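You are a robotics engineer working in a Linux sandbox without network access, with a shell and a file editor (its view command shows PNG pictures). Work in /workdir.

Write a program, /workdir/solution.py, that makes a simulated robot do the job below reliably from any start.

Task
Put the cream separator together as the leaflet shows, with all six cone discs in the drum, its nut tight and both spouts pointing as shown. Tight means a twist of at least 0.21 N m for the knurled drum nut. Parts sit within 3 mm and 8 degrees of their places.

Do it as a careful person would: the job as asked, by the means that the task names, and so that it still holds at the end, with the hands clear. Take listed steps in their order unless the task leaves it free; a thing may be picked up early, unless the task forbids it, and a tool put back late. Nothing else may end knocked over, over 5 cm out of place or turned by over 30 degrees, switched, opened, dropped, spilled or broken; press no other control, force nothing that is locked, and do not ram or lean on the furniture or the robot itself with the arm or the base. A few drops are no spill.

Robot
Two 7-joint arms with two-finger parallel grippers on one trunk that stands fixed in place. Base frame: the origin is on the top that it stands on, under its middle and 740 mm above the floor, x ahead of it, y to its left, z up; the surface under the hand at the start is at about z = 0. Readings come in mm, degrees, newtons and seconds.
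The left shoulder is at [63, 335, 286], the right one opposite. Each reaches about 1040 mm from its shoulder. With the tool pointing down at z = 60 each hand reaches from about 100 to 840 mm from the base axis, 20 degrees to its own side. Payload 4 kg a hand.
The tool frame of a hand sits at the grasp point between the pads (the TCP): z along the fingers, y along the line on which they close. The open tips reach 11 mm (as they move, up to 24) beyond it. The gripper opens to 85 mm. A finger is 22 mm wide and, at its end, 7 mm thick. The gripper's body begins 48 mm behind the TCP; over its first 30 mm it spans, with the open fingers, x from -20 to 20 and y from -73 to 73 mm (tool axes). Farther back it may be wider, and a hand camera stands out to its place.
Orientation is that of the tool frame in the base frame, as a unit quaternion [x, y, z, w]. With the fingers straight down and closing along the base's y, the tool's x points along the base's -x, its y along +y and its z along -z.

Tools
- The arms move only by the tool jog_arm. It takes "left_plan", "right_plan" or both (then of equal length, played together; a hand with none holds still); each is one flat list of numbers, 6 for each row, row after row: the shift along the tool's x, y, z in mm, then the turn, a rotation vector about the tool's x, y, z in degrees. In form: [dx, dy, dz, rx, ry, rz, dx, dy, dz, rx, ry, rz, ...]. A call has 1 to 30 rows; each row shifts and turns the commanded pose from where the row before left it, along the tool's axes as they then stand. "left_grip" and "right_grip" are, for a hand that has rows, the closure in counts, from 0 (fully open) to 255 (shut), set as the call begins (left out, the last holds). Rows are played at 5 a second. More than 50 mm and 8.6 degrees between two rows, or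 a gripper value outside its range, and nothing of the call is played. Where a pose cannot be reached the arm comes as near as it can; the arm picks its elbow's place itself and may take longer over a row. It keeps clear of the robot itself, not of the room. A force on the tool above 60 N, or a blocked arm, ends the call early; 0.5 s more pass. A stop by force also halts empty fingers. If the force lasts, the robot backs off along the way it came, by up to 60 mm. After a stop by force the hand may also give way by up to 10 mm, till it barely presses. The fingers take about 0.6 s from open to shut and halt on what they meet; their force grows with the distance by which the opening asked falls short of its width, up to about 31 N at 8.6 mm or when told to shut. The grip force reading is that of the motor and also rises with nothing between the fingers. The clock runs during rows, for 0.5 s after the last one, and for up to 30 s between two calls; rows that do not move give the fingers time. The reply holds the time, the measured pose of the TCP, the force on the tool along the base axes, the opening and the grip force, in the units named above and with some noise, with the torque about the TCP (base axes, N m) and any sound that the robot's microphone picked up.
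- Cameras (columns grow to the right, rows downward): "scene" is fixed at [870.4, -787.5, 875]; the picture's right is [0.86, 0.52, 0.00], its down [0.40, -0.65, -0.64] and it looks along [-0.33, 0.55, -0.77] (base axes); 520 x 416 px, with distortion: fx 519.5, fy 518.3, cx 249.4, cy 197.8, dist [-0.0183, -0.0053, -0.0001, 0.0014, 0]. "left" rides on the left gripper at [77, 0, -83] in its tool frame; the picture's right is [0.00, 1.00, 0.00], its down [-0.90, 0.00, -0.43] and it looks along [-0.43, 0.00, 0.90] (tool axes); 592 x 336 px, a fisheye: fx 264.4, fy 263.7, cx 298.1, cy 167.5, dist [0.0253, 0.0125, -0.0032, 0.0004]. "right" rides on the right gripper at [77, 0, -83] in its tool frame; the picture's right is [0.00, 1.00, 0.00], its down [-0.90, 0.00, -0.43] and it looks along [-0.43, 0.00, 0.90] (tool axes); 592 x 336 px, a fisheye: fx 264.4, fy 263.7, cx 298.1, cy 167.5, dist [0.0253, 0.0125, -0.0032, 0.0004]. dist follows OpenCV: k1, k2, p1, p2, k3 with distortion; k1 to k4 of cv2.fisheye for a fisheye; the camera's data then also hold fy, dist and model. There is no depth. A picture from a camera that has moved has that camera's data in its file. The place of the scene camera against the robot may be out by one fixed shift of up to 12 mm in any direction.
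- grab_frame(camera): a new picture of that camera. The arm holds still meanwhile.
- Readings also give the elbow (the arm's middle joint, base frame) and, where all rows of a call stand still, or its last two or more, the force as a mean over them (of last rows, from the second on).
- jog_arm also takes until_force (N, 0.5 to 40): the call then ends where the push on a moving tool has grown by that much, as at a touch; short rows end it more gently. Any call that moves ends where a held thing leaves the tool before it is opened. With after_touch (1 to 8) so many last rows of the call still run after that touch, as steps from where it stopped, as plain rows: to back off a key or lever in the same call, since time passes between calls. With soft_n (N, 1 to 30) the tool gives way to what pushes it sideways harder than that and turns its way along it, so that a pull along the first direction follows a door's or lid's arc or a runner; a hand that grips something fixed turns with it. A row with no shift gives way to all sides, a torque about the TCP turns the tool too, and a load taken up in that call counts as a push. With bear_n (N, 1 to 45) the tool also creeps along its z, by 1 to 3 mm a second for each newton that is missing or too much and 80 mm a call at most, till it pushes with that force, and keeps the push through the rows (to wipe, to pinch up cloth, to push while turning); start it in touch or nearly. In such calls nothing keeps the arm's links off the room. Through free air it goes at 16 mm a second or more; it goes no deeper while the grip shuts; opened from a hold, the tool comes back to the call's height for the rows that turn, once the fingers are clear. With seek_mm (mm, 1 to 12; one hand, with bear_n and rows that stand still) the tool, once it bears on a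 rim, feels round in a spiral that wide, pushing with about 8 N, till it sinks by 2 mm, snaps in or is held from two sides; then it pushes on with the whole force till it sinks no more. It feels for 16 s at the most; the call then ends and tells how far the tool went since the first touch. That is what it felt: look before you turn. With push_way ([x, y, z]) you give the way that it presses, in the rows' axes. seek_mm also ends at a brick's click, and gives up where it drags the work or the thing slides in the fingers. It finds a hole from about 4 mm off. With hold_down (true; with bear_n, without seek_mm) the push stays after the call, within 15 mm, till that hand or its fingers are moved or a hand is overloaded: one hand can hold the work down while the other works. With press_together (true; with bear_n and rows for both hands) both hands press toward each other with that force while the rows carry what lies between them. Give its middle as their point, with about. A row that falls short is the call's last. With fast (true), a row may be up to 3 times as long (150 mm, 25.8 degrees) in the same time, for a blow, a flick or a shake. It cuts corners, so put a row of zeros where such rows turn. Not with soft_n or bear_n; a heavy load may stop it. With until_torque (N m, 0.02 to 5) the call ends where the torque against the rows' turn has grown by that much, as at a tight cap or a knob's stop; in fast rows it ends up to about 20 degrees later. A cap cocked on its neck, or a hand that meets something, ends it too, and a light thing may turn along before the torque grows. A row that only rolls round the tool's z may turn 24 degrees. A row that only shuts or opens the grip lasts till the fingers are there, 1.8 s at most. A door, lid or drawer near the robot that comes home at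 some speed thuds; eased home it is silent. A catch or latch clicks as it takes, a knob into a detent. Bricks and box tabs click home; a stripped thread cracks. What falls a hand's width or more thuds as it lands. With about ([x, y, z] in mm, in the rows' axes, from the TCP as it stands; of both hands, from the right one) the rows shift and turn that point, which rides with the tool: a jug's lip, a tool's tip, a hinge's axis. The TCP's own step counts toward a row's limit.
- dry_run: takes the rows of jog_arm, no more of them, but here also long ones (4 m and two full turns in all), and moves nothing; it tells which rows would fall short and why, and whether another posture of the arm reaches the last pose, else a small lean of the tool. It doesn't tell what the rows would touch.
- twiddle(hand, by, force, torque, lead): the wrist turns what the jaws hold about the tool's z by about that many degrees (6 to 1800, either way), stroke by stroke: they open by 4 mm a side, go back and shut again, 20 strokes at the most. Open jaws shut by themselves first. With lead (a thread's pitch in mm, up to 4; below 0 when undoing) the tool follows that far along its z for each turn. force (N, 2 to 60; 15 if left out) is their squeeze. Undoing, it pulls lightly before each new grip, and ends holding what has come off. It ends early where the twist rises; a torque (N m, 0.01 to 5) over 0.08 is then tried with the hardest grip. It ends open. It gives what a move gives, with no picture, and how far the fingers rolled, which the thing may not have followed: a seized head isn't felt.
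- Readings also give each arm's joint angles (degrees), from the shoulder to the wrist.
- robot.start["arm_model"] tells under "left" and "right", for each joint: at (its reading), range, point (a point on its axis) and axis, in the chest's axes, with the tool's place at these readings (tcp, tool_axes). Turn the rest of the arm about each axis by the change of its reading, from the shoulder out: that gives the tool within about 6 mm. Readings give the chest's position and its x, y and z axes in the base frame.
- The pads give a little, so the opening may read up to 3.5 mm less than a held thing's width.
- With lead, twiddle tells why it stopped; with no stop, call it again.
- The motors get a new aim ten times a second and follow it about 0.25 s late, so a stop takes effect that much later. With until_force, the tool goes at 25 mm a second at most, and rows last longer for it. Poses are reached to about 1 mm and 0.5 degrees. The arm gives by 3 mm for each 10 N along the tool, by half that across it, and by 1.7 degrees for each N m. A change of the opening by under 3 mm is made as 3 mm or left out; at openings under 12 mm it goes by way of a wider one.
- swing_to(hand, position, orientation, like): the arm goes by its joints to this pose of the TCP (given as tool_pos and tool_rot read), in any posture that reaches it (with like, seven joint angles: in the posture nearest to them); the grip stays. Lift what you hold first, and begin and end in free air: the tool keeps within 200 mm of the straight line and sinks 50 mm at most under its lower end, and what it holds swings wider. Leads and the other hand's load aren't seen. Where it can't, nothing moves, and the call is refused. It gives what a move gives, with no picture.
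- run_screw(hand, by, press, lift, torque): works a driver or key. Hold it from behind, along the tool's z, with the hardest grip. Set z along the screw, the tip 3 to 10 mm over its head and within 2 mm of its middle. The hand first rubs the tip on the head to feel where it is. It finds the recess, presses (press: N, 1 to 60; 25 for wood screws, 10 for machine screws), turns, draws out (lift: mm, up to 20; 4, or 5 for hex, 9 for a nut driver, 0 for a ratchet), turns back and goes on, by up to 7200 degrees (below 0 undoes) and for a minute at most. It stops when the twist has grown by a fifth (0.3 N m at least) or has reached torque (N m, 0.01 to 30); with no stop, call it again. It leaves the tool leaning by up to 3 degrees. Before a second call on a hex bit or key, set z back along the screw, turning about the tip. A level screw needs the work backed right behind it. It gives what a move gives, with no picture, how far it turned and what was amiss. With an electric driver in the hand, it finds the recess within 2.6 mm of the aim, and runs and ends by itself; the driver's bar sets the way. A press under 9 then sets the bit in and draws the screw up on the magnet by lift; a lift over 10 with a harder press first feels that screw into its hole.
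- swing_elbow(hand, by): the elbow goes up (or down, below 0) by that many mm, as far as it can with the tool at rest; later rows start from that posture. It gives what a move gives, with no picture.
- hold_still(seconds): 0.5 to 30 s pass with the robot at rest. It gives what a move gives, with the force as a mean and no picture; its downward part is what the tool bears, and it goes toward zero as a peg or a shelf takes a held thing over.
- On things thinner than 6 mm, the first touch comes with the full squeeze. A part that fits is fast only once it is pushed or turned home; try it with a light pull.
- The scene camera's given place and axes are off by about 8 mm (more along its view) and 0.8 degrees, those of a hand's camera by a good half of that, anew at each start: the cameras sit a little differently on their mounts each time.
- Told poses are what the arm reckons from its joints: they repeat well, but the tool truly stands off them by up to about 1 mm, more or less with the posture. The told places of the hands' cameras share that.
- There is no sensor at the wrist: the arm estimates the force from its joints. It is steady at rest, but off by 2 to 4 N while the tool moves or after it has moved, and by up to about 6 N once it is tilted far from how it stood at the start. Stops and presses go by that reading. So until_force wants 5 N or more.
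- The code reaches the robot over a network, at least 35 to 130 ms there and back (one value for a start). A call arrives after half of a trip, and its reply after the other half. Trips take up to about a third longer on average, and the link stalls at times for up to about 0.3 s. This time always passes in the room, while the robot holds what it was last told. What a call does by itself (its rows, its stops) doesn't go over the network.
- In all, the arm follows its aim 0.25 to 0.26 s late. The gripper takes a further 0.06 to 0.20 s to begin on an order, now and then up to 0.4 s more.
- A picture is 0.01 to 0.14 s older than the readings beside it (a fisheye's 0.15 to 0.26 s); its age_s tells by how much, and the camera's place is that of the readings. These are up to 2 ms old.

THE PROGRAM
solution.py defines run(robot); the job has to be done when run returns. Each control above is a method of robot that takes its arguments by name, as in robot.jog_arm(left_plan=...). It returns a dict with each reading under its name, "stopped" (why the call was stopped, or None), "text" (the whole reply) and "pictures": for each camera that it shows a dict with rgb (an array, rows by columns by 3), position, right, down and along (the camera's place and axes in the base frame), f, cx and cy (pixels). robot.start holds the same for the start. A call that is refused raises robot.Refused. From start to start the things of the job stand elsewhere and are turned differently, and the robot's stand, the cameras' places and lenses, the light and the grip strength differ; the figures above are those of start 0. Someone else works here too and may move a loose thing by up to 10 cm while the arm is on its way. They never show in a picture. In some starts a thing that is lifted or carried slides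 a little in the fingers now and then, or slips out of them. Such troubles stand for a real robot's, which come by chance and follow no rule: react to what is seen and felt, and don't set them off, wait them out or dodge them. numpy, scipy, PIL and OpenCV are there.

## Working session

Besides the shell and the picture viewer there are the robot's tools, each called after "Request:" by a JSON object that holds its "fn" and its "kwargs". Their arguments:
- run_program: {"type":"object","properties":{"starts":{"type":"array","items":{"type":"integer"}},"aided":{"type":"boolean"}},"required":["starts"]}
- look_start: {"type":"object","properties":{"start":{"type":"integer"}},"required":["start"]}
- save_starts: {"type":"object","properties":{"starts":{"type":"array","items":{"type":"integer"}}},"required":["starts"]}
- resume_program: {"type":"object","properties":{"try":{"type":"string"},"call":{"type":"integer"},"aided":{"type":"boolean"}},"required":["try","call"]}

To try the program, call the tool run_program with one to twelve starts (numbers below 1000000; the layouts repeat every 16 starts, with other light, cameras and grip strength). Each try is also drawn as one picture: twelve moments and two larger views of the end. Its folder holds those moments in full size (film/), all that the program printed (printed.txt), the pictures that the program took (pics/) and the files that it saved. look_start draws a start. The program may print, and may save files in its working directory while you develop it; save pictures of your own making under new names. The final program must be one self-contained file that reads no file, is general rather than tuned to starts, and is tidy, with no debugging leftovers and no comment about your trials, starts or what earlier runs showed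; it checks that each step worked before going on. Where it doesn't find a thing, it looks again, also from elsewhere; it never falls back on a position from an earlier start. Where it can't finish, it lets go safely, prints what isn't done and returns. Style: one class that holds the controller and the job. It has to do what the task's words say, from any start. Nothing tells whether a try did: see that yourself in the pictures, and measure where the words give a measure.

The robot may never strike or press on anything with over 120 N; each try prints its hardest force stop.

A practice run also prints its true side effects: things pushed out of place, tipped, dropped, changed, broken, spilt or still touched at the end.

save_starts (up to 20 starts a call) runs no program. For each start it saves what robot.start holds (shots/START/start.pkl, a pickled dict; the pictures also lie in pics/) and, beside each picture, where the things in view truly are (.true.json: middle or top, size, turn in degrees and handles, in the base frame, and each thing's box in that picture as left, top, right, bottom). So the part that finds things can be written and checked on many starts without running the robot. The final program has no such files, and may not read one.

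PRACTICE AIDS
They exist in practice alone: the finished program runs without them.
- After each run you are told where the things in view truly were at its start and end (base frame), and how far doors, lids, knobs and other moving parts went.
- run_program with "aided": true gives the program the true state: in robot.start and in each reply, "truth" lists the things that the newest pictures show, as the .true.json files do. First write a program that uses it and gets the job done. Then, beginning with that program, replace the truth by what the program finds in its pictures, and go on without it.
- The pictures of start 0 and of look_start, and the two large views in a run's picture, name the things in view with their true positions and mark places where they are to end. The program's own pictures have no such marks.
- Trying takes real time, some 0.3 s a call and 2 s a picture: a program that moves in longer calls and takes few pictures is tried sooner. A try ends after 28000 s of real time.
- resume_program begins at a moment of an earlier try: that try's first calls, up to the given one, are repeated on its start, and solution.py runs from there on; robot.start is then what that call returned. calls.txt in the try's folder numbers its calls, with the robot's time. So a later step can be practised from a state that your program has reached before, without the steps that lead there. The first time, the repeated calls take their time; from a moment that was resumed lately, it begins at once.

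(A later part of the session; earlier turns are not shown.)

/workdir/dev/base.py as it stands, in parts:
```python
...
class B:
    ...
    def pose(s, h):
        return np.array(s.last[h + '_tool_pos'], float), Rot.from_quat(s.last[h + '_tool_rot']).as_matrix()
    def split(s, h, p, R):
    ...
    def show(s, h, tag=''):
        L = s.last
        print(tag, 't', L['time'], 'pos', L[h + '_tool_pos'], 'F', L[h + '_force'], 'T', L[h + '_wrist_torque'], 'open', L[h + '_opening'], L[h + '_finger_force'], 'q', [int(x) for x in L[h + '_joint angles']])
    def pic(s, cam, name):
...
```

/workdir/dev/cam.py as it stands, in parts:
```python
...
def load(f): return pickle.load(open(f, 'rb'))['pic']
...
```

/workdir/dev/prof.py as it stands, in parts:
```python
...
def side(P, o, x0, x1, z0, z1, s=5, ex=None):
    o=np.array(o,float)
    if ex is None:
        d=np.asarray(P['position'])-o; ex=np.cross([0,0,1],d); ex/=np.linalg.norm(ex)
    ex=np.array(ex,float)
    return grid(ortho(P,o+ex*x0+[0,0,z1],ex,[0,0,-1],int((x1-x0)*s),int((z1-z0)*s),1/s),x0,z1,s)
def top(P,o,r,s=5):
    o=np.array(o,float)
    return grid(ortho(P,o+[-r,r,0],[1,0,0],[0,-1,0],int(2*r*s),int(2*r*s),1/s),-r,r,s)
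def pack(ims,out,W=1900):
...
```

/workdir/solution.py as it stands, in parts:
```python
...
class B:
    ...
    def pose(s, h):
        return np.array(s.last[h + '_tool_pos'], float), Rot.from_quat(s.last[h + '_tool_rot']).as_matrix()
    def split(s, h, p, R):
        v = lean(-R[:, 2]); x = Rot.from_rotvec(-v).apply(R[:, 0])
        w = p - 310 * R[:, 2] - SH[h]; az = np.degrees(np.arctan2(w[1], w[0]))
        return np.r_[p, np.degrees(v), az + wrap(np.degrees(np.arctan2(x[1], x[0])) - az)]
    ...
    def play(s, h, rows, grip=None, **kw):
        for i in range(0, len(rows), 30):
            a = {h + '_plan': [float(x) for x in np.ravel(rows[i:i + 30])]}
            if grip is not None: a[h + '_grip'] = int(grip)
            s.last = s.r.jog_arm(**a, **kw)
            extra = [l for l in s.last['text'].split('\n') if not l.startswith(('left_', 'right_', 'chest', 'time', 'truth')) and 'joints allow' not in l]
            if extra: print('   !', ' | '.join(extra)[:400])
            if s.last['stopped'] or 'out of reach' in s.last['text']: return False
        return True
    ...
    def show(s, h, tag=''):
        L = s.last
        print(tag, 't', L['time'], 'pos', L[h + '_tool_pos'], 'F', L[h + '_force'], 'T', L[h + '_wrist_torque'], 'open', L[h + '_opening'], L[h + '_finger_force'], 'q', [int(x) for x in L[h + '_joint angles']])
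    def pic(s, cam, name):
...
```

View /workdir/v/a.png

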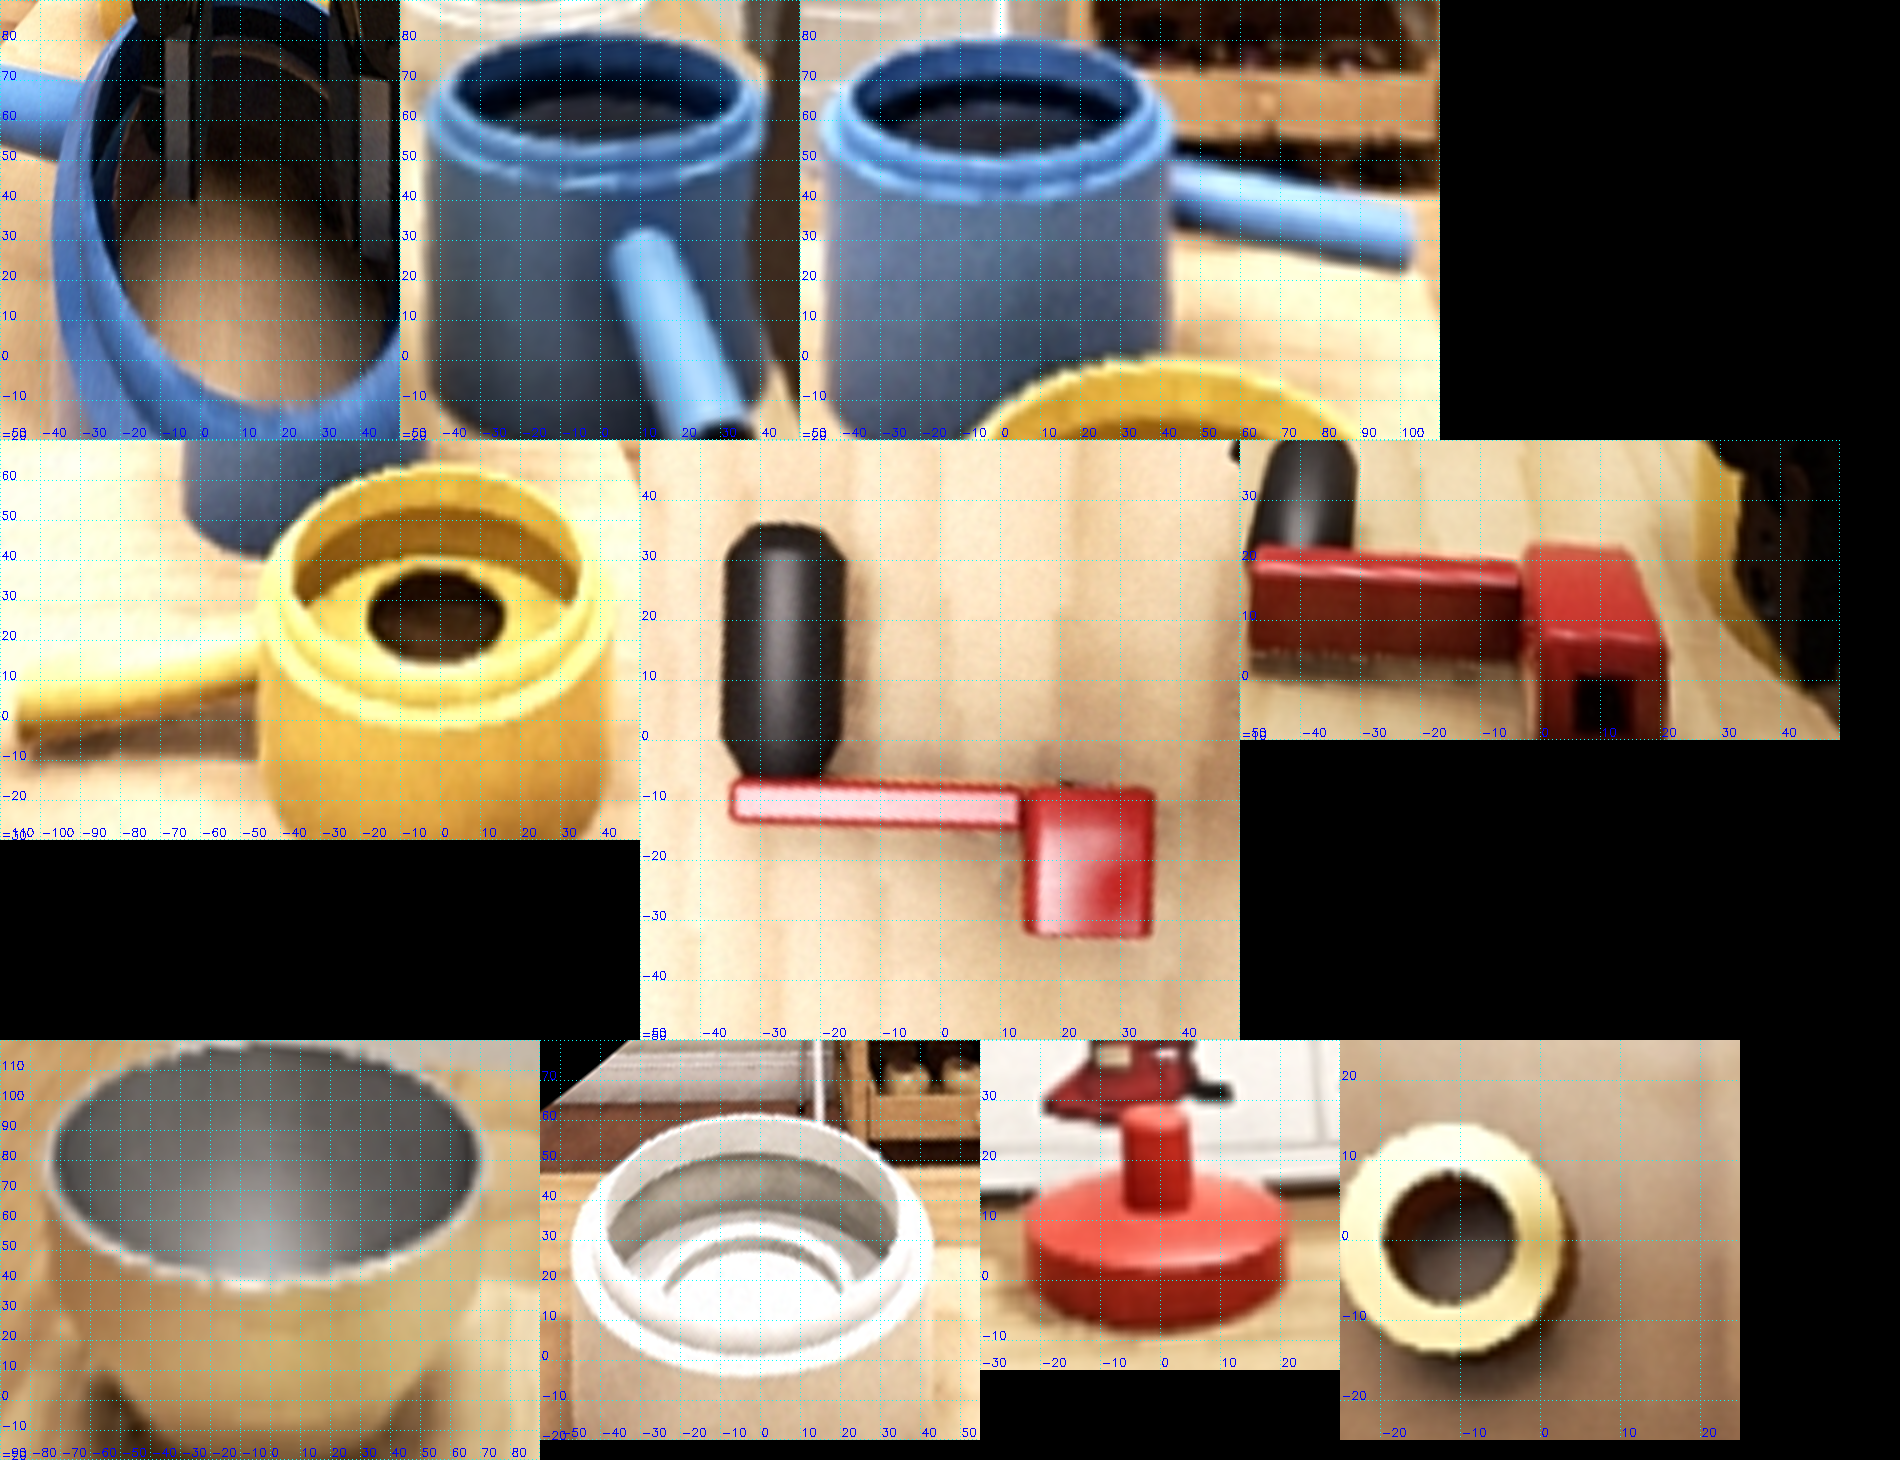

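```bash
cd /workdir/dev; cat > p1_geom.py <<'E'
"""Assembles the cream separator from its loose parts, in the leaflet's order.

Every part is described as a few solids. The hand cameras find a part by matching the outline
of those solids to the edges in their pictures: on the table, in the hand and in its place.
Lengths are in mm, angles in degrees, poses are 4 x 4 matrices in the base frame.
"""
from types import SimpleNamespace

import cv2
import numpy as np
from scipy.spatial.transform import Rotation

X, Y, Z = np.eye(3)


# ---------------------------------------------------------------------------------- geometry

def unit(v):
    return v / (np.linalg.norm(v, axis=-1, keepdims=True) + 1e-12)


def wrap(angle):
    return (angle + 180) % 360 - 180


def heading(angle):
    return np.array([np.cos(np.radians(angle)), np.sin(np.radians(angle)), 0.0])


def bearing(v):
    return np.degrees(np.arctan2(v[1], v[0]))


def angle_between(a, b):
    return np.degrees(np.arctan2(np.linalg.norm(np.cross(a, b)), np.dot(a, b)))


def shift(*offset):
    pose = np.eye(4)
    pose[:3, 3] = np.ravel(offset)
    return pose


def turn(vector, about=(0, 0, 0)):
    """The turn by a rotation vector about a point."""
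    pose = np.eye(4)
    pose[:3, :3] = Rotation.from_rotvec(np.array(vector, float), degrees=True).as_matrix()
    pose[:3, 3] = about - pose[:3, :3] @ about
    return pose


def rotation_vector(pose):
    return Rotation.from_matrix(pose[:3, :3]).as_rotvec(degrees=True)


def swing(a, b):
    """The rotation vector of the shortest turn that takes direction a to direction b."""
    normal = np.cross(a, b)
    if np.linalg.norm(normal) < 1e-9:
        normal = np.cross(a, X if abs(a[0]) < 0.9 else Y)
    return unit(normal) * angle_between(a, b)


def inverse(pose):
    return np.linalg.inv(pose)


def apply(pose, points):
    return np.asarray(points, float) @ pose[:3, :3].T + pose[:3, 3]


def tilt_of(pose):
    return angle_between(pose[:3, 2], Z)


def pointing_down(yaw):
    """The tool's attitude with the fingers down and the camera on the side of that bearing."""
    return turn(Z * yaw) @ turn(X * 180)


# ---------------------------------------------------------------------------------- solids

def solid(paint, profile, core=(0, 0), at=(0, 0, 0), axis=Z):
    """A closed profile of (radius, height) points, swept round an axis or round a rectangle."""
    profile, core = np.array(profile, float), np.array(core, float)
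    pose = shift(at) @ turn(swing(Z, unit(np.array(axis, float))))
    radius = profile[:, 0].max()
    per_quarter = int(np.clip(radius / 2, 2, 16))
    spine, outward = [], []
    for quarter in range(4):
        corner, after = (core * np.sign(heading(90 * q + 45)[:2]) for q in (quarter, quarter + 1))
        straight = int(np.ceil(np.linalg.norm(after - corner) / 4))
        for k in range(per_quarter):
            spine.append(corner)
            outward.append(heading(90 * (quarter + k / per_quarter)))
        for k in range(straight + bool(straight)):
            spine.append(corner + (after - corner) * k / straight)
            outward.append(heading(90 * (quarter + 1)))
    spine, outward = np.pad(spine, ((0, 0), (0, 1))), np.array(outward)

    def sweep(radius_height):
        r, z = np.array(radius_height).T[:, :, None, None]
        return r * outward + z * Z

    sides = np.roll(profile, -1, axis=0) - profile
    normals = unit(sides)[:, ::-1] * (1, -1)
    before = np.roll(normals, 1, axis=0)
    sharp = ((normals * before).sum(1) < 0.9) & (profile[:, 0] + core.max() > 0)
    skin = [(start + side * (k + 0.5) / n, normal)
            for start, side, normal in zip(profile, sides, normals)
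            for n in [int(np.ceil(np.linalg.norm(side) / 3.5))] for k in range(n)
            if start[0] + abs(side[0]) + core.max() > 0]
    skin_points, skin_normals = np.array(skin).transpose(1, 0, 2)

    low = profile[:, 1].min() - 1
    section = np.zeros((int(4 * (np.ptp(profile[:, 1]) + 2)) + 1, int(4 * radius) + 6), np.uint8)
    cv2.fillPoly(section, [np.round((profile - (0, low)) * 4).astype(np.int32)], 1)
    section = cv2.erode(section, np.ones((5, 5), np.uint8), borderType=cv2.BORDER_REPLICATE)
    return SimpleNamespace(
        paint=paint, pose=pose, profile=profile, core=core, low=low, section=section.astype(bool),
        middle=apply(pose, Z * (low + 1 + np.ptp(profile[:, 1]) / 2)),
        size=np.hypot(radius + np.hypot(*core), np.ptp(profile[:, 1]) / 2),
        creases=spine + sweep(profile[sharp]), along=np.cross(Z, outward),
        faces=(sweep(before[sharp]), sweep(normals[sharp])),
        skin=spine + sweep(skin_points), normals=sweep(skin_normals),
        uphill=sweep(skin_normals[:, ::-1] * (-1, 1)))


def rod(paint, radius, low, high, **where):
    return solid(paint, [(0, low), (radius, low), (radius, high), (0, high)], **where)


def block(paint, half_x, half_y, low, high, rounding=0.8, **where):
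    return rod(paint, rounding, low, high, core=(half_x - rounding, half_y - rounding), **where)


def inside(piece, points):
    """Which points, in the solid's own frame, lie within it."""
    across = np.maximum(np.abs(points[..., :2]) - piece.core, 0)
    rows = np.clip((points[..., 2] - piece.low) * 4 + 0.5, 0, len(piece.section) - 1)
    columns = np.minimum(np.hypot(across[..., 0], across[..., 1]) * 4 + 0.5,
                         piece.section.shape[1] - 1)
    return piece.section[rows.astype(int), columns.astype(int)]


def hidden(points, eye, bodies):
    """Which points lie behind one of the bodies, each a shape and its pose, seen from the eye."""
    covered = np.zeros(len(points), bool)
    rays = unit(eye - points)
    for shape, pose in bodies:
        for piece in shape:
            offset = apply(pose, piece.middle) - points
            abreast = (offset * rays).sum(1)
            half_chord = np.sqrt(np.maximum(piece.size ** 2 - (offset ** 2).sum(1) + abreast ** 2, 0))
            near = np.flatnonzero((half_chord > 0) & (abreast + half_chord > 1) & ~covered)
            if len(near):
                steps = np.linspace(np.maximum(abreast - half_chord, 1)[near],
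                                    (abreast + half_chord)[near], int(piece.size) + 8).T
                march = points[near, None] + steps[..., None] * rays[near, None]
                covered[near] = inside(piece, apply(inverse(pose @ piece.pose), march)).any(1)
    return covered


def outline(shape, pose, eye, others=()):
    """Points and directions of the creases and silhouettes that the eye sees of a shape."""
    points, directions = [], []
    for piece in shape:
        frame = pose @ piece.pose
        local = apply(inverse(frame), eye)
        sight = local - piece.creases
        facing = ((sight * piece.faces[0]).sum(2) > 0) | ((sight * piece.faces[1]).sum(2) > 0)
        found = [piece.creases[facing]]
        along = [np.broadcast_to(piece.along, piece.creases.shape)[facing]]
        side = ((local - piece.skin) * piece.normals).sum(2)
        ring, k = np.nonzero(side * np.roll(side, -1, axis=1) < 0)
        after = (k + 1) % side.shape[1]
        share = (side[ring, k] / (side[ring, k] - side[ring, after]))[:, None]
        found.append(piece.skin[ring, k] * (1 - share) + piece.skin[ring, after] * share)
        along.append(piece.uphill[ring, k])
        points.append(apply(frame, np.vstack(found)))
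        directions.append(np.vstack(along) @ frame[:3, :3].T)
    points, directions = np.vstack(points), np.vstack(directions)
    seen = ~hidden(points, eye, [(shape, pose), *others])
    return points[seen], directions[seen]


def surface(piece, pose, count):
    """About so many points on a solid's surface, with their normals."""
    frame = pose @ piece.pose
    points, normals = piece.skin.reshape(-1, 3), piece.normals.reshape(-1, 3)
    chosen = np.random.default_rng(0).permutation(len(points))[:count]
    return apply(frame, points[chosen]), normals[chosen] @ frame[:3, :3].T

E
cat > p2_shapes.py <<'E'

# ---------------------------------------------------------------------------------- the parts

def cup(paint, height, floor):
    """The wall that both spouts and the float chamber share: a skirt below and a lip on top."""
    return solid(paint, [(40, 0), (43.5, 0), (43.5, height - 8), (39, height - 8), (39, height),
                         (35, height), (35, height - 12), (40, height - 12), *floor])


def pipe(paint, height):
    return rod(paint, 6.5, 0, 62, at=(42, 0, height), axis=(1, 0, -0.2))


SHAPES = {
    'stand': [block('red', 60, 75, 2, 10, rounding=20),
              solid('red', [(0, 10), (44, 10), (36, 24), (32, 88), (45, 90), (45, 97), (39, 97),
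                            (39, 104), (0, 104)]),
              rod('metal', 10, 104, 110), block('metal', 4.5, 4.5, 110, 124),
              rod('red', 15, 28, 50, at=(0, 0, 72), axis=X),
              block('metal', 4.5, 4.5, 50, 82, at=(0, 0, 72), axis=X)],
    'crank': [block('red', 11, 11, 0, 25), block('red', 25.5, 7, 18, 25, at=(36.5, 0, 0)),
              solid('black', [(0, 25), (7, 25), (10.5, 31), (10.5, 65), (7, 69), (0, 69)],
                    at=(55, 0, 0))],
    'drum bottom': [solid('metal', [(0, 0), (15, 0), (15, 6), (29, 6), (29, 14), (23.3, 14),
                                    (23.3, 17), (11, 17), (11, 31), (8, 31), (8, 83), (0, 83)])],
    'sealing ring': [solid('black', [(24, 0), (29, 0), (29, 4), (24, 4)])],
    'cone disc': [solid('metal', [(22, 0), (24, 0), (24, 2.5), (13, 16), (9, 16), (9, 13), (11, 13)])],
    'drum hood': [solid('metal', [(26, 0), (29, 0), (29, 26), (13.5, 45), (13.5, 49), (8.7, 49),
                                  (8.7, 44), (26, 24)])],
    'drum nut': [solid('brass', [(8.3, 0), (14.5, 0), (14.5, 12), (8.3, 12)])],
    'skim milk spout': [cup('blue', 68, []), pipe('blue', 42)],
    'cream spout': [cup('yellow', 42, [(40, 16), (17, 24), (17, 21), (40, 12)]), pipe('yellow', 18)],
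    'float chamber': [cup('white', 42, [(40, 12), (27, 12), (27, 17), (23.5, 17), (23.5, 12),
                                        (0, 12), (0, 9), (40, 9)])],
    'float': [solid('red', [(0, 0), (22, 0), (22, 11), (6, 11), (6, 28), (0, 28)])],
    'milk tank': [solid('metal', [(40, 0), (43.5, 0), (43.5, 12), (66, 50), (72, 85), (69.5, 85),
                                  (63.5, 51), (39, 13), (8, 13), (8, 28), (5, 28), (5, 13), (0, 13),
                                  (0, 9), (40, 9)])],
    'tap': [rod('black', 11, 72, 90), rod('metal', 4.5, 0, 72)],
}


def tip_reach(opening):
    """How far the fingertips stand beyond the tool's centre point at this opening."""
    return np.sqrt(57.15 ** 2 - (opening / 2 - 5) ** 2) - 32.3


PAD = block('black', 11, 3.75, -37.5, 0, rounding=0.3)
KNUCKLE = block('black', 20, 18, -70, -27)


def fingers(tool, opening, piece=PAD):
    """Both pads, or both knuckles, as bodies."""
    aside = opening / 2 + piece.core[1] + piece.profile[1, 0] + (0 if piece is PAD else 2)
    return [([piece], tool @ shift(0, side * aside, tip_reach(opening))) for side in (-1, 1)]

E
cat > p3_vision.py <<'E'

# ---------------------------------------------------------------------------------- pictures

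def project(view, points):
    local = apply(inverse(view.pose), points)
    k = view.distortion
    if view.fisheye:
        radius = np.hypot(local[..., 0], local[..., 1]) + 1e-9
        angle = np.arctan2(radius, local[..., 2])
        scale = angle * np.polyval([*k[::-1], 1], np.minimum(angle, 1.5) ** 2) / radius
    else:
        scale = 1 / np.maximum(local[..., 2], 1)
        squared = np.minimum((local[..., :2] ** 2).sum(-1) * scale ** 2, 1)
        scale = scale * np.polyval([k[4], k[1], k[0], 1], squared)
    return local[..., :2] * scale[..., None] * view.focal + view.centre


def in_picture(view, pixels, margin=3):
    rows, columns = view.image.shape[:2]
    within = ((pixels >= margin) & (pixels < (columns - margin, rows - margin))).all(-1)
    return within & (np.linalg.norm(pixels - view.centre, axis=-1) < 290 - margin)


def sample(image, pixels):
    """The image's values at an array of pixels with two leading dimensions."""
    return cv2.remap(image, pixels.astype(np.float32), None, cv2.INTER_LINEAR,
                     borderMode=cv2.BORDER_REPLICATE)


def edge_strength(view, pixels, normals):
    """How clear an edge runs across the normals at these pixels: its contrast and 0 to 1."""
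    gx, gy = (sample(gradient, pixels) for gradient in view.gradients)
    nx, ny = normals[:, None, :1], normals[:, None, 1:]
    across = np.linalg.norm(gx * nx + gy * ny, axis=2)
    excess = np.maximum(across - np.linalg.norm(gx * ny - gy * nx, axis=2), 0) ** 2
    return across, excess / (excess + 6 ** 2)


def traced(view, shape, pose, others=()):
    """The visible outline: its points, their pixels, and the outline's normals in the picture."""
    points, directions = outline(shape, pose, view.pose[:3, 3], [*others, *view.hand_bodies])
    pixels = project(view, points)
    tangents = project(view, points + directions * 0.5) - pixels
    keep = in_picture(view, pixels)
    return points[keep], pixels[keep], unit(tangents[keep])[:, ::-1] * (1, -1)


def edges_near(view, shape, pose, reach, others=()):
    """For each outline point, the edges within reach pixels to either side of it."""
    points, pixels, normals = traced(view, shape, pose, others)
    if not len(points):
        return None
    steps = np.arange(-reach - 0.5, reach + 0.6, 0.5)
    contrast, strength = edge_strength(view, pixels[:, None] + steps[:, None] * normals[:, None],
                                       normals)
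    left, middle, right = contrast[:, :-2], contrast[:, 1:-1], contrast[:, 2:]
    peak = (middle > left) & (middle >= right)
    offsets = steps[1:-1] + peak * 0.25 * (right - left) / np.maximum(2 * middle - left - right, 1e-6)
    moved = project(view, points[:, None] + 0.1 * np.eye(3)) - pixels[:, None]
    return SimpleNamespace(points=points, offsets=offsets, strength=strength[:, 1:-1] * peak,
                           slope=10 * (moved * normals[:, None]).sum(2))


def motion_rows(edges, about):
    """How each point's offset follows a small shift and a small turn about a point."""
    return np.hstack([edges.slope, np.radians(np.cross(edges.points - about, edges.slope))])


def align(rows, edges, reach, spread, wanted):
    """The step that lays the outline on its edges, drawn toward wanted within spread."""
    offsets = np.vstack([e.offsets for e in edges])
    strength = np.vstack([e.strength for e in edges])
    prior = np.diag(1 / np.square(spread))
    step = np.zeros(rows.shape[1])
    for width in np.geomspace(max(reach / 2, 0.7), 0.7, 8):
        miss = offsets - (rows @ step)[:, None]
        weights = strength * np.exp(-0.5 * (miss / width) ** 2)
        total = weights.sum(1)
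        aim = (weights * offsets).sum(1) / (total + 1e-9)
        trust = total / (total + 0.3) / (1.5 * width) ** 2
        step = np.linalg.solve((rows.T * trust) @ rows + prior, (rows.T * trust) @ aim + prior @ wanted)
    support = (strength * np.exp(-0.5 * (offsets - (rows @ step)[:, None]) ** 2 / 0.8 ** 2)).max(1)
    return step, support


def refine(views, shape, pose, spread, others=(), reaches=(5, 3, 2), anchor=None):
    """The pose that fits the views best, and the share of its outline that lies on edges.

    spread tells how far it is likely to be from the anchor: along x, y, z and about them.
    """
    anchor = pose if anchor is None else anchor
    score = 0.0
    for reach in reaches:
        edges = [e for e in (edges_near(v, shape, pose, reach, others) for v in views) if e]
        if sum(len(e.points) for e in edges) < 15:
            return pose, 0.0
        origin = pose[:3, 3]
        wanted = np.r_[anchor[:3, 3] - origin, rotation_vector(anchor @ inverse(pose))]
        step, support = align(np.vstack([motion_rows(e, origin) for e in edges]), edges, reach,
                              spread, wanted)
        pose, score = shift(step[:3]) @ turn(step[3:], origin) @ pose, support.mean()
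    return pose, score


def slide(views, shape, pose, offsets, others=()):
    """How well the outline lies on edges when it is shifted by each of the offsets."""
    total, count = np.zeros(len(offsets)), 0
    for view in views:
        points, _, normals = traced(view, shape, pose, others)
        every = max(1, len(points) // 120)
        points, normals = points[::every], normals[::every]
        if len(points):
            pixels = project(view, points[:, None] + offsets)
            total += (edge_strength(view, pixels, normals)[1] * in_picture(view, pixels)).sum(0)
            count += len(points)
    return total / max(count, 30)


CAMERA_PITCH = 25.5
MOUNT = shift(77, 0, -83) @ turn(-Y * CAMERA_PITCH) @ turn(Z * 90)


def make_view(picture, camera_pose, tool=None, opening=85):
    image = cv2.GaussianBlur(picture['rgb'].astype(np.float32), (0, 0), 0.7)
    return SimpleNamespace(
        image=image, pose=camera_pose, tool=tool, opening=opening,
        gradients=[cv2.Sobel(image, -1, dx, 1 - dx, scale=1 / 8) for dx in (1, 0)],
        focal=np.array([picture['f'], picture['fy']]), centre=np.array([picture['cx'], picture['cy']]),
        distortion=np.array(picture['dist']), fisheye=picture['model'] == 'fisheye',
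        hand_bodies=[] if tool is None else fingers(tool, opening) + fingers(tool, opening, KNUCKLE))


def told_pose(picture):
    pose = shift(picture['position'])
    axes = np.array([picture['right'], picture['down'], picture['along']]).T
    pose[:3, :3] = Rotation.from_matrix(axes).as_matrix()
    return pose

E
cat > lab.py <<'E'
import pickle, glob, os, sys, numpy as np, cv2
exec(''.join(open(os.path.join(os.path.dirname(os.path.abspath(__file__)), f)).read() for f in ('p1_geom.py', 'p2_shapes.py', 'p3_vision.py')))
from prof import pack
from cam import save
def lview(f, mount=MOUNT):
    d = pickle.load(open(f, 'rb')); h = d.get('hand') or {'l': 'left', 'r': 'right'}[os.path.basename(f)[0]]
    tool = told_pose(d['pic']) @ inverse(MOUNT); tool[:3, 3] = d['read'][h + '_tool_pos']
    v = make_view(d['pic'], tool @ mount, tool, d['read'][h + '_opening']); v.rgb = d['pic']['rgb']; v.name = os.path.basename(f)[:-4]; v.truth = d.get('truth'); v.hand = h
    return v
def overlay(v, bodies, s=3, pad=15, others=(), size=None, text=''):
    px = [traced(v, sh, p, others)[1] for sh, p in bodies]; px = np.vstack(px)
    if not len(px): return np.zeros((50, 50, 3), np.uint8)
    lo = np.maximum(px.min(0).astype(int) - pad, 0); hi = np.minimum(px.max(0).astype(int) + pad, v.rgb.shape[1::-1])
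    if size: s = size / max(hi - lo)
    im = cv2.resize(v.rgb[lo[1]:hi[1], lo[0]:hi[0]], None, fx=s, fy=s, interpolation=cv2.INTER_CUBIC)
    for u in ((px - lo + 0.5) * s - 0.5): cv2.circle(im, tuple(np.round(u * 8).astype(int)), 8, (0, 255, 0), -1, cv2.LINE_AA, 3)
    cv2.putText(im, text or getattr(v, 'name', ''), (2, 12), 0, 0.45, (0, 0, 255), 1)
    return im
def at(x, y, z, yaw=0): return shift(x, y, z) @ turn(Z * yaw)
def fmt(p): return f'{p[:3,3].round(2)} tilt {tilt_of(p):.1f} yaw {bearing(p[:3,0]):.1f}'
E
python3 -c "
from lab import *
import time
def m(h):
    x=np.load(f'../runs/004_start4/cal_{h}.npy'); return MOUNT@shift(x[:3])@turn(x[3:6])
V=[lview(f,m(os.path.basename(f)[0])) for f in sorted(glob.glob('../runs/004_start4/*stand*.pkl'))]
t=time.time()
for h in 'lr':
    p,s=refine([v for v in V if v.name[0]==h],SHAPES['stand'],at(520,-86,0,90),[5,5,5,1,1,5]); print(fmt(p),s,time.time()-t)
v=lview('../runs/005_start4/l_open85.pkl',m('l')); v.hand_bodies=[]
v2=lview('../runs/005_start4/l_open25.pkl',m('l')); v2.hand_bodies=[]
pack([overlay(v,[(SHAPES['stand'],p)],size=460) for v in V]+[overlay(w,fingers(w.tool,w.opening),s=3) for w in (v,v2)],'../v/a.png')
"
```

```text
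[ 5.2161e+02 -8.5480e+01  4.9000e-01] tilt 0.9 yaw 89.9 0.3334573295988009 0.15314865112304688
[520.25 -85.37   2.75] tilt 0.4 yaw 90.0 0.4016863804538037 0.33320093154907227
```

View /workdir/v/a.png

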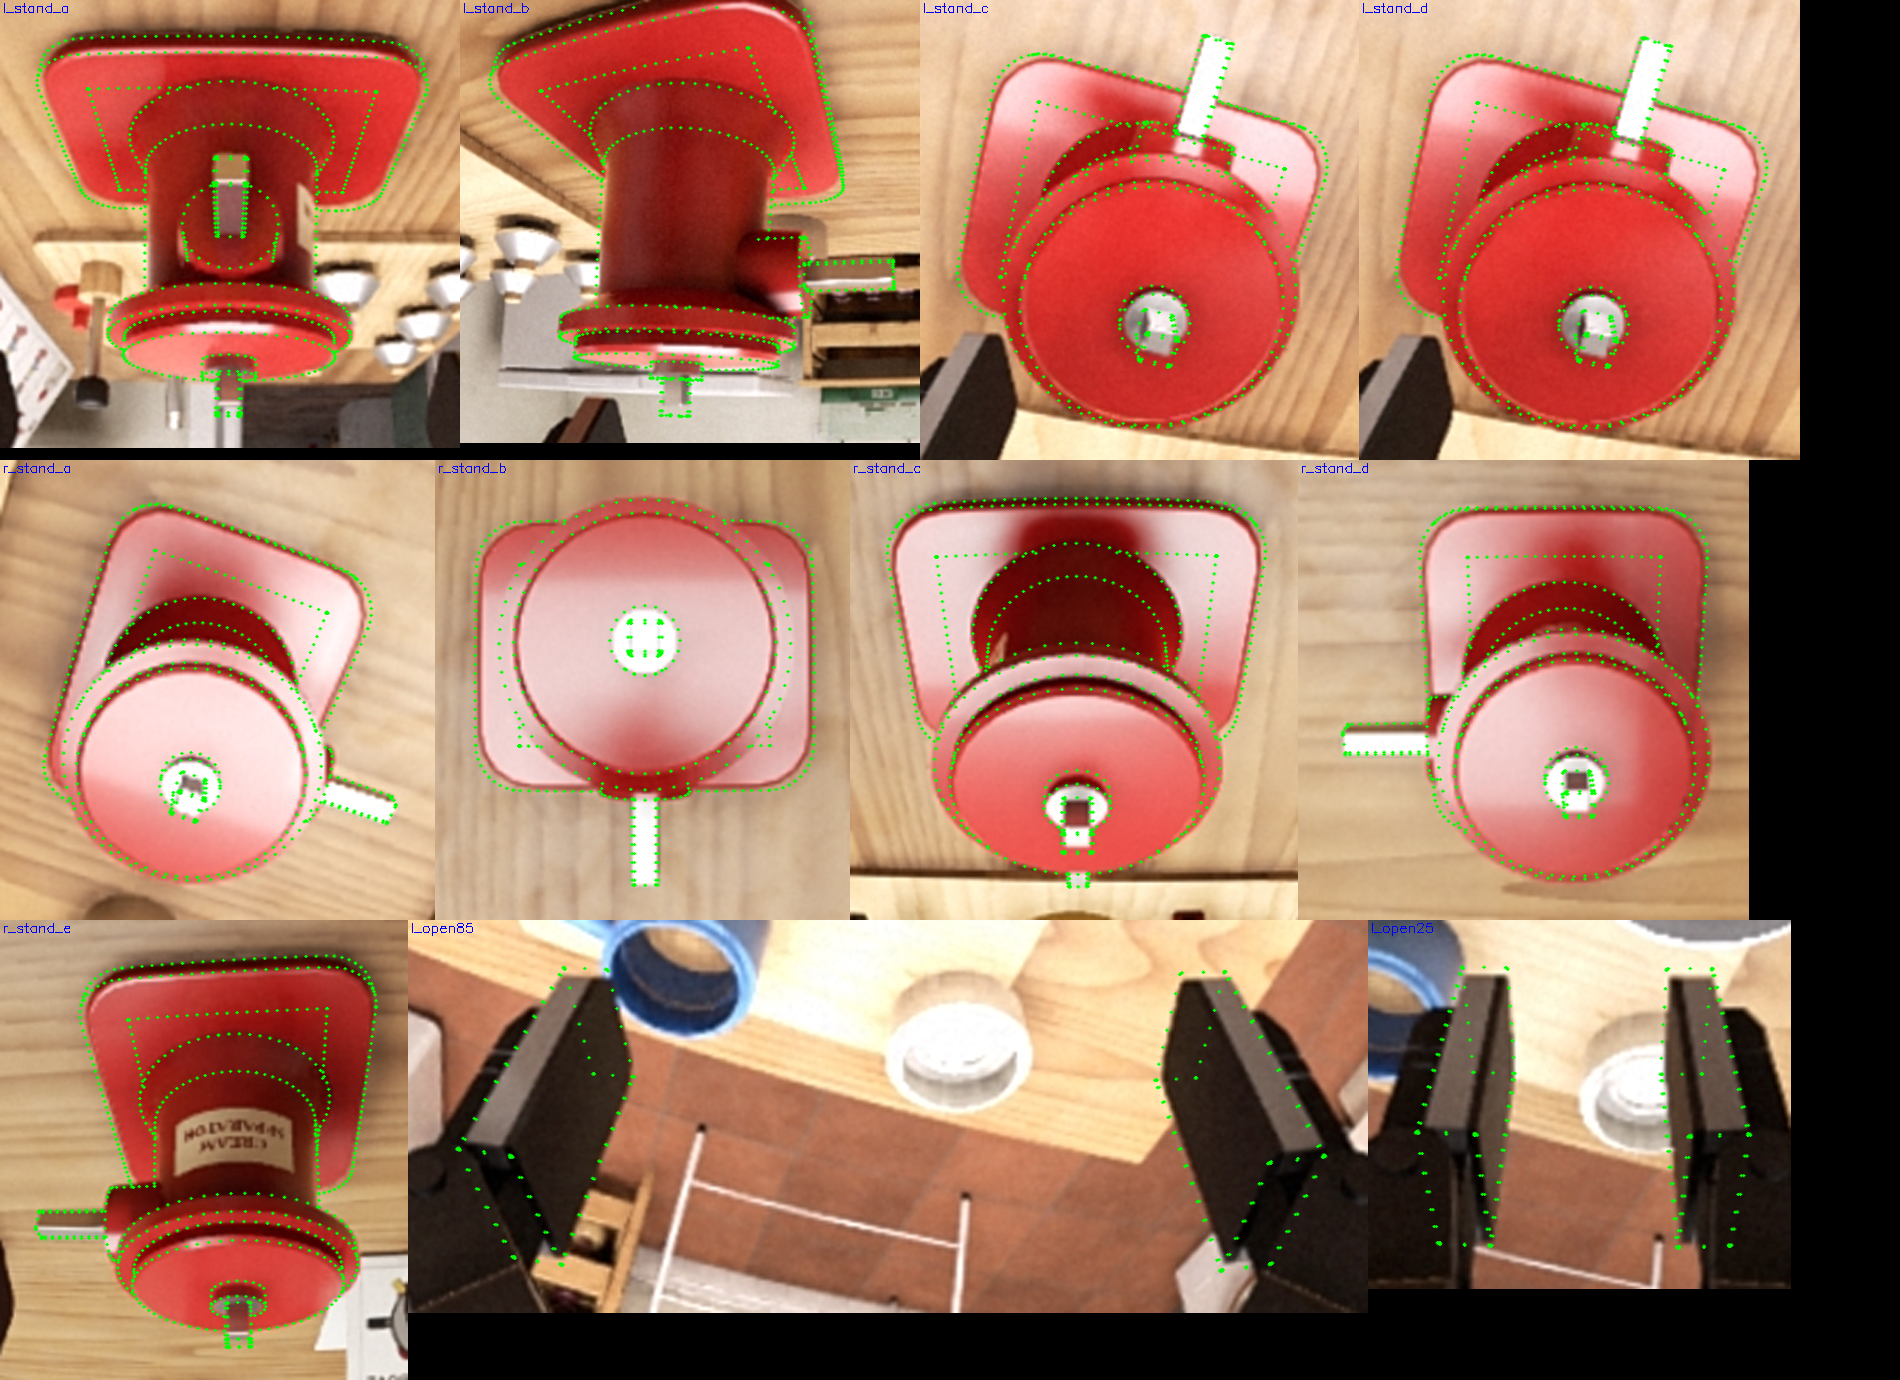

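```bash
cd /workdir/dev; python3 - <<'E'
s=open('p1_geom.py').read()
s=s.replace("(profile[:, 0] + core.max() > 0)\n","(profile[:, 0] > 0)\n").replace("if start[0] + abs(side[0]) + core.max() > 0]","if start[0] + abs(side[0]) > 0]")
open('p1_geom.py','w').write(s)
E
cat > p4_arm.py <<'E'

# ---------------------------------------------------------------------------------- the arms

HANDS = ('right', 'left')
SHOULDER = {'left': np.array([62, 335, 286.0]), 'right': np.array([62, -335, 286.0])}
UPPER_ARM, FOREARM, HAND = 421, 314, 310


def elbow_for(hand, tool):
    """The highest place of the elbow for a tool pose, and the wrist's place."""
    wrist = tool[:3, 3] - HAND * tool[:3, 2]
    span = wrist - SHOULDER[hand]
    length = np.linalg.norm(span)
    along = min((length ** 2 + UPPER_ARM ** 2 - FOREARM ** 2) / (2 * length), UPPER_ARM)
    upward = unit(Z - span * span[2] / length ** 2)
    return (SHOULDER[hand] + along * span / length + np.sqrt(UPPER_ARM ** 2 - along ** 2) * upward,
            wrist)


def slack(hand, tool):
    """How far the arm stays within its limits at a tool pose, roughly in degrees."""
    elbow, wrist = elbow_for(hand, tool)
    length = np.linalg.norm(wrist - SHOULDER[hand])
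    forearm = (wrist - elbow) @ tool[:3, :3]
    bend = angle_between(forearm, Z)
    return min((724 - length) / 2, (length - 290) / 2, 113 - bend, bend - 12,
               160 - abs(bearing(forearm)))


def straight_way(hand, start, goal, step):
    """Poses from start to goal, one for each row; the wrist turns the way round that it can."""
    def coordinates(tool):
        lean = swing(-Z, tool[:3, 2])
        outward = bearing(elbow_for(hand, tool)[1] - SHOULDER[hand])
        yaw = bearing((turn(-lean) @ tool)[:3, 0])
        return np.r_[tool[:3, 3], lean, outward + wrap(yaw - outward)]

    first = coordinates(start)
    change = coordinates(goal) - first
    turning = np.linalg.norm(change[3:6]) + abs(change[6])
    count = max(1, int(np.ceil(max(np.linalg.norm(change[:3]) / step, turning / 8.2))))
    return [shift(c[:3]) @ turn(c[3:6]) @ pointing_down(c[6])
            for c in first + np.outer(np.arange(1, count + 1) / count, change)]

E
cat > x_base.py <<'E'
import pickle
class Lab:
    def __init__(self, robot):
        self.robot, self.state = robot, robot.start
        self.T = {}; self.discs = []; self.note(robot.start)
    def note(s, L):
        for t in L.get('truth') or []:
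            if t['name'] != 'cone disc': s.T[t['name']] = t
            elif all(np.linalg.norm(np.subtract(t['centre'], d)) > 5 for d in s.discs): s.discs.append(t['centre'])
    def tool(s, h):
        p = shift(s.state[h + '_tool_pos']); p[:3, :3] = Rotation.from_quat(s.state[h + '_tool_rot']).as_matrix(); return p
    def play(s, h, rows, opening=None, **kw):
        for i in range(0, len(rows), 30):
            a = {h + '_plan': [float(x) for x in np.ravel(rows[i:i + 30])]}
            if opening is not None: a[h + '_grip'] = int(np.clip(round((85.3 - opening) / .3345), 0, 255))
            s.state = s.robot.jog_arm(**a, **kw)
            extra = [l for l in s.state['text'].split('\n') if not l.startswith(('left_', 'right_', 'chest', 'time', 'truth', 'hardest', 'stops so')) and 'joints allow' not in l]
            if extra: print('   !', ' | '.join(extra)[:500])
            if s.state['stopped'] or 'out of reach' in s.state['text']: return False
        return True
    def move(s, h, *goals, step=45, rest=0, **kw):
        ps = [s.tool(h)]
        for g in goals: ps += straight_way(h, ps[-1], g, step)
        rows = [np.r_[d[:3, 3], rotation_vector(d)] for d in (inverse(a) @ b for a, b in zip(ps, ps[1:]))]
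        return s.play(h, rows + [np.zeros(6)] * rest, **kw)
    def travel(s, h, goal, z=200, **kw):
        a = s.tool(h)
        return s.move(h, shift(Z * max(0, z - a[2, 3])) @ a, shift(Z * max(0, z - goal[2, 3])) @ goal, goal, **kw)
    def settle(s, h, goal, tol=0.25):
        for i in range(4):
            d = inverse(s.tool(h)) @ goal
            if np.linalg.norm(d[:3, 3]) < tol and np.linalg.norm(rotation_vector(d)) < 0.2: break
            s.move(h, goal)
    def grip(s, h, o): return s.play(h, [np.zeros(6)], o)
    def show(s, h, tag=''):
        L = s.state
        print(tag, 't', L['time'], 'pos', L[h + '_tool_pos'], 'F', L[h + '_force'], 'T', L[h + '_wrist_torque'], 'open', L[h + '_opening'], L[h + '_finger_force'], 'q', [int(x) for x in L[h + '_joint angles']], 'elb', round(L[h + '_elbow'][2] - elbow_for(h, s.tool(h))[0][2]))
    def pic(s, cam, name):
        L = s.robot.grab_frame(camera=cam); s.note(L); P = L['pictures'][cam]
        pickle.dump(dict(pic=P, hand=cam, truth=L.get('truth'), read={k: v for k, v in s.state.items() if k not in ('pictures', 'truth')}), open(name + '.pkl', 'wb'))
        return P
    def aim(s, target, dist, yaw, pitch):
        R = pointing_down(yaw) @ turn(Y * (CAMERA_PITCH - pitch)) @ MOUNT
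        R[:3, 3] = np.array(target, float) - R[:3, 2] * dist
        return R @ inverse(MOUNT)
    def view(s, h, name, g, z=200):
        if min(slack(h, g), slack(h, shift(Z * max(0, z - g[2, 3])) @ g)) < 0: print('skip', name); return
        ok = s.travel(h, g, z, rest=2)
        if not ok or abs(s.state[h + '_elbow'][2] - elbow_for(h, s.tool(h))[0][2]) > 40: s.show(h, name)
        return s.pic(h, name)
E
cat > e5.py <<'E'
def run(robot):
    b = Lab(robot)
    st = b.T['separator stand']; S = np.array([*st['centre'][:2], 0.]) - 11 * heading(st['yaw'])
    for h, sg, ys in (('left', 1, (120, 400)), ('right', -1, (-520, -230))):
        for i, y in enumerate(ys): b.view(h, f'{h[0]}_over{i}', shift(590, y, 300) @ pointing_down(0))
        if h == 'left': b.travel(h, shift(420, 420, 300) @ pointing_down(0))
    for h, sg in (('right', -1), ('left', 1)):
        az = bearing(S - SHOULDER[h])
        for i, r in enumerate((-120, 0, 120)):
            b.view(h, f'{h[0]}_cal{i}', shift(S - 25 * heading(az) + Z * 195) @ pointing_down(az + r), 195)
        if FULL:
            for i, r in enumerate((-90, 90, 140 * sg)):
                b.view(h, f'{h[0]}_stand{i}', b.aim(S + Z * 80, 190, az + r, 62), 220)
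            T = b.T
            def c(n, off=(0, 0, 0)): return np.array(T[n]['centre']) + apply(turn(Z * T[n]['yaw']), off)
            if h == 'right':
                items = dict(bottom=(c('drum bottom'), 190), ring=(c('sealing ring'), 160), disc=(np.array(b.discs[4]), 160), hood=(c('drum hood'), 170), float=(c('float'), 190), tap=(c('sealing ring', (85, 95, 40)), 200))
                if NUT: items['nut'] = (np.array(NUT), 150)
            else:
                items = dict(crank=(c('crank'), 165), blue=(c('skim milk spout', (13.5, 19, 0)), 200), yellow=(c('cream spout', (-13.5, 19, 0)), 200), chamber=(c('float chamber'), 180), tank=(c('milk tank'), 230))
            for n, (p, d) in items.items():
                az = bearing(p - SHOULDER[h])
                for i, (r, pitch) in enumerate(((-110, 25), (0, 15), (100, 50))):
                    g = b.aim(p, d, az + r, pitch)
                    if g[2, 3] < 125 and n not in ('nut', 'disc', 'crank'): g = shift(Z * (125 - g[2, 3])) @ g
                    b.view(h, f'{h[0]}_{n}{i}', g, 165)
        b.travel(h, shift(450, sg * 450, 300) @ pointing_down(0))
E
cat p1_geom.py p2_shapes.py p3_vision.py p4_arm.py x_base.py e5.py > ../solution.py; echo "FULL=True; NUT=(453,-533,6)" >> ../solution.py
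```

```text
(no output)
```

Request:
{"fn": "run_program", "kwargs": {"starts": [4], "aided": true}}

```text
start 4: the program ran to its end; ended at 306 s after 122 calls; force stops 0; side effects: none; picture: runs/006_start4/film.png
truly, at the start (base frame, mm): separator stand middle [520.0, -75.0, 62.0], turned 90.0 degrees; crank middle [423.0, 149.0, 21.0], turned 88.0 degrees; drum bottom middle [471.0, -413.0, 52.0], turned 47.0 degrees; sealing ring middle [515.0, -321.0, 24.0], turned 90.0 degrees; cone disc middle [676.0, -406.0, 29.0], turned 90.0 degrees; cone disc middle [675.0, -321.0, 29.0], turned 90.0 degrees; cone disc middle [675.0, -236.0, 29.0], turned 90.0 degrees; cone disc middle [596.0, -406.0, 29.0], turned 90.0 degrees; cone disc middle [595.0, -321.0, 29.0], turned 90.0 degrees; cone disc middle [595.0, -236.0, 29.0], turned 90.0 degrees; drum hood middle [673.0, -75.0, 25.0], turned 31.0 degrees; skim milk spout middle [632.0, 171.0, 44.0], turned 38.0 degrees; cream spout middle [527.0, 180.0, 31.0], turned 138.0 degrees; float chamber middle [653.0, 369.0, 31.0], turned -144.0 degrees; float middle [410.0, -288.0, 24.0], turned 84.0 degrees; milk tank middle [446.0, 314.0, 53.0], turned 88.0 degrees
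truly, at the end (base frame, mm): separator stand middle [520.0, -75.0, 62.0], turned 90.0 degrees; crank middle [423.0, 149.0, 21.0], turned 88.0 degrees; drum bottom middle [521.0, -401.0, 52.0], turned 45.0 degrees; sealing ring middle [515.0, -321.0, 24.0], turned 90.0 degrees; cone disc middle [676.0, -406.0, 29.0], turned 90.0 degrees; cone disc middle [675.0, -321.0, 29.0], turned 90.0 degrees; cone disc middle [675.0, -236.0, 29.0], turned 90.0 degrees; cone disc middle [596.0, -406.0, 29.0], turned 90.0 degrees; cone disc middle [595.0, -321.0, 29.0], turned 90.0 degrees; cone disc middle [595.0, -236.0, 29.0], turned 90.0 degrees; drum hood middle [673.0, -75.0, 25.0], turned 31.0 degrees; skim milk spout middle [632.0, 171.0, 44.0], turned 38.0 degrees; cream spout middle [527.0, 180.0, 31.0], turned 138.0 degrees; float chamber middle [653.0, 369.0, 31.0], turned -144.0 degrees; float middle [410.0, -288.0, 24.0], turned 84.0 degrees; milk tank middle [446.0, 314.0, 53.0], turned 88.0 degrees
```

```bash
cd /workdir/dev; sed -i 's/^FULL=True.*/FULL=False/' ../solution.py
```

```text
(no output)
```

```bash
cd /workdir/dev
python3 -c "
import pickle,glob
L=[]
for f in glob.glob('../runs/006_start4/*.pkl'):
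    d=pickle.load(open(f,'rb')); L.append((d['read']['time'],f[19:-4],[t['centre'] for t in d['truth'] if t['name']=='drum bottom'],d['read']['right_tool_pos']))
for l in sorted(L)[8:24]: print(l)
"
```

```text
(49.1, 'r_stand1', [[471.0, -413.0, 52.0]], [493.2, -36.3, 148.3])
(58.9, 'r_stand2', [[471.0, -413.0, 52.0]], [499.4, -138.5, 148.0])
(61.8, 'r_bottom0', [[521.0, -401.0, 52.0]], [468.6, -416.8, 140.2])
(66.2, 'r_bottom1', [[521.0, -401.0, 52.0]], [460.4, -410.0, 139.8])
(70.9, 'r_bottom2', [[521.0, -401.0, 52.0]], [471.5, -372.5, 130.1])
(78.5, 'r_ring0', [[521.0, -401.0, 52.0]], [518.2, -313.2, 125.0])
(83.0, 'r_ring1', [[521.0, -401.0, 52.0]], [495.8, -321.4, 125.6])
(87.6, 'r_ring2', [[521.0, -401.0, 52.0]], [511.1, -303.3, 124.8])
(95.6, 'r_disc0', [[521.0, -401.0, 52.0]], [598.1, -312.6, 90.3])
(100.5, 'r_disc1', [[521.0, -401.0, 52.0]], [575.4, -321.8, 87.0])
(105.6, 'r_disc2', [[521.0, -401.0, 52.0]], [592.0, -303.2, 88.5])
(113.0, 'r_hood0', [[521.0, -401.0, 52.0]], [671.9, -70.3, 125.8])
(117.4, 'r_hood1', [[521.0, -401.0, 52.0]], [657.7, -81.4, 125.0])
(122.1, 'r_hood2', [[521.0, -401.0, 52.0]], [658.7, -53.5, 124.7])
(130.3, 'r_float0', [[521.0, -401.0, 52.0]], [409.5, -292.2, 125.3])
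(134.8, 'r_float1', [[521.0, -401.0, 52.0]], [399.0, -289.4, 124.7])
```

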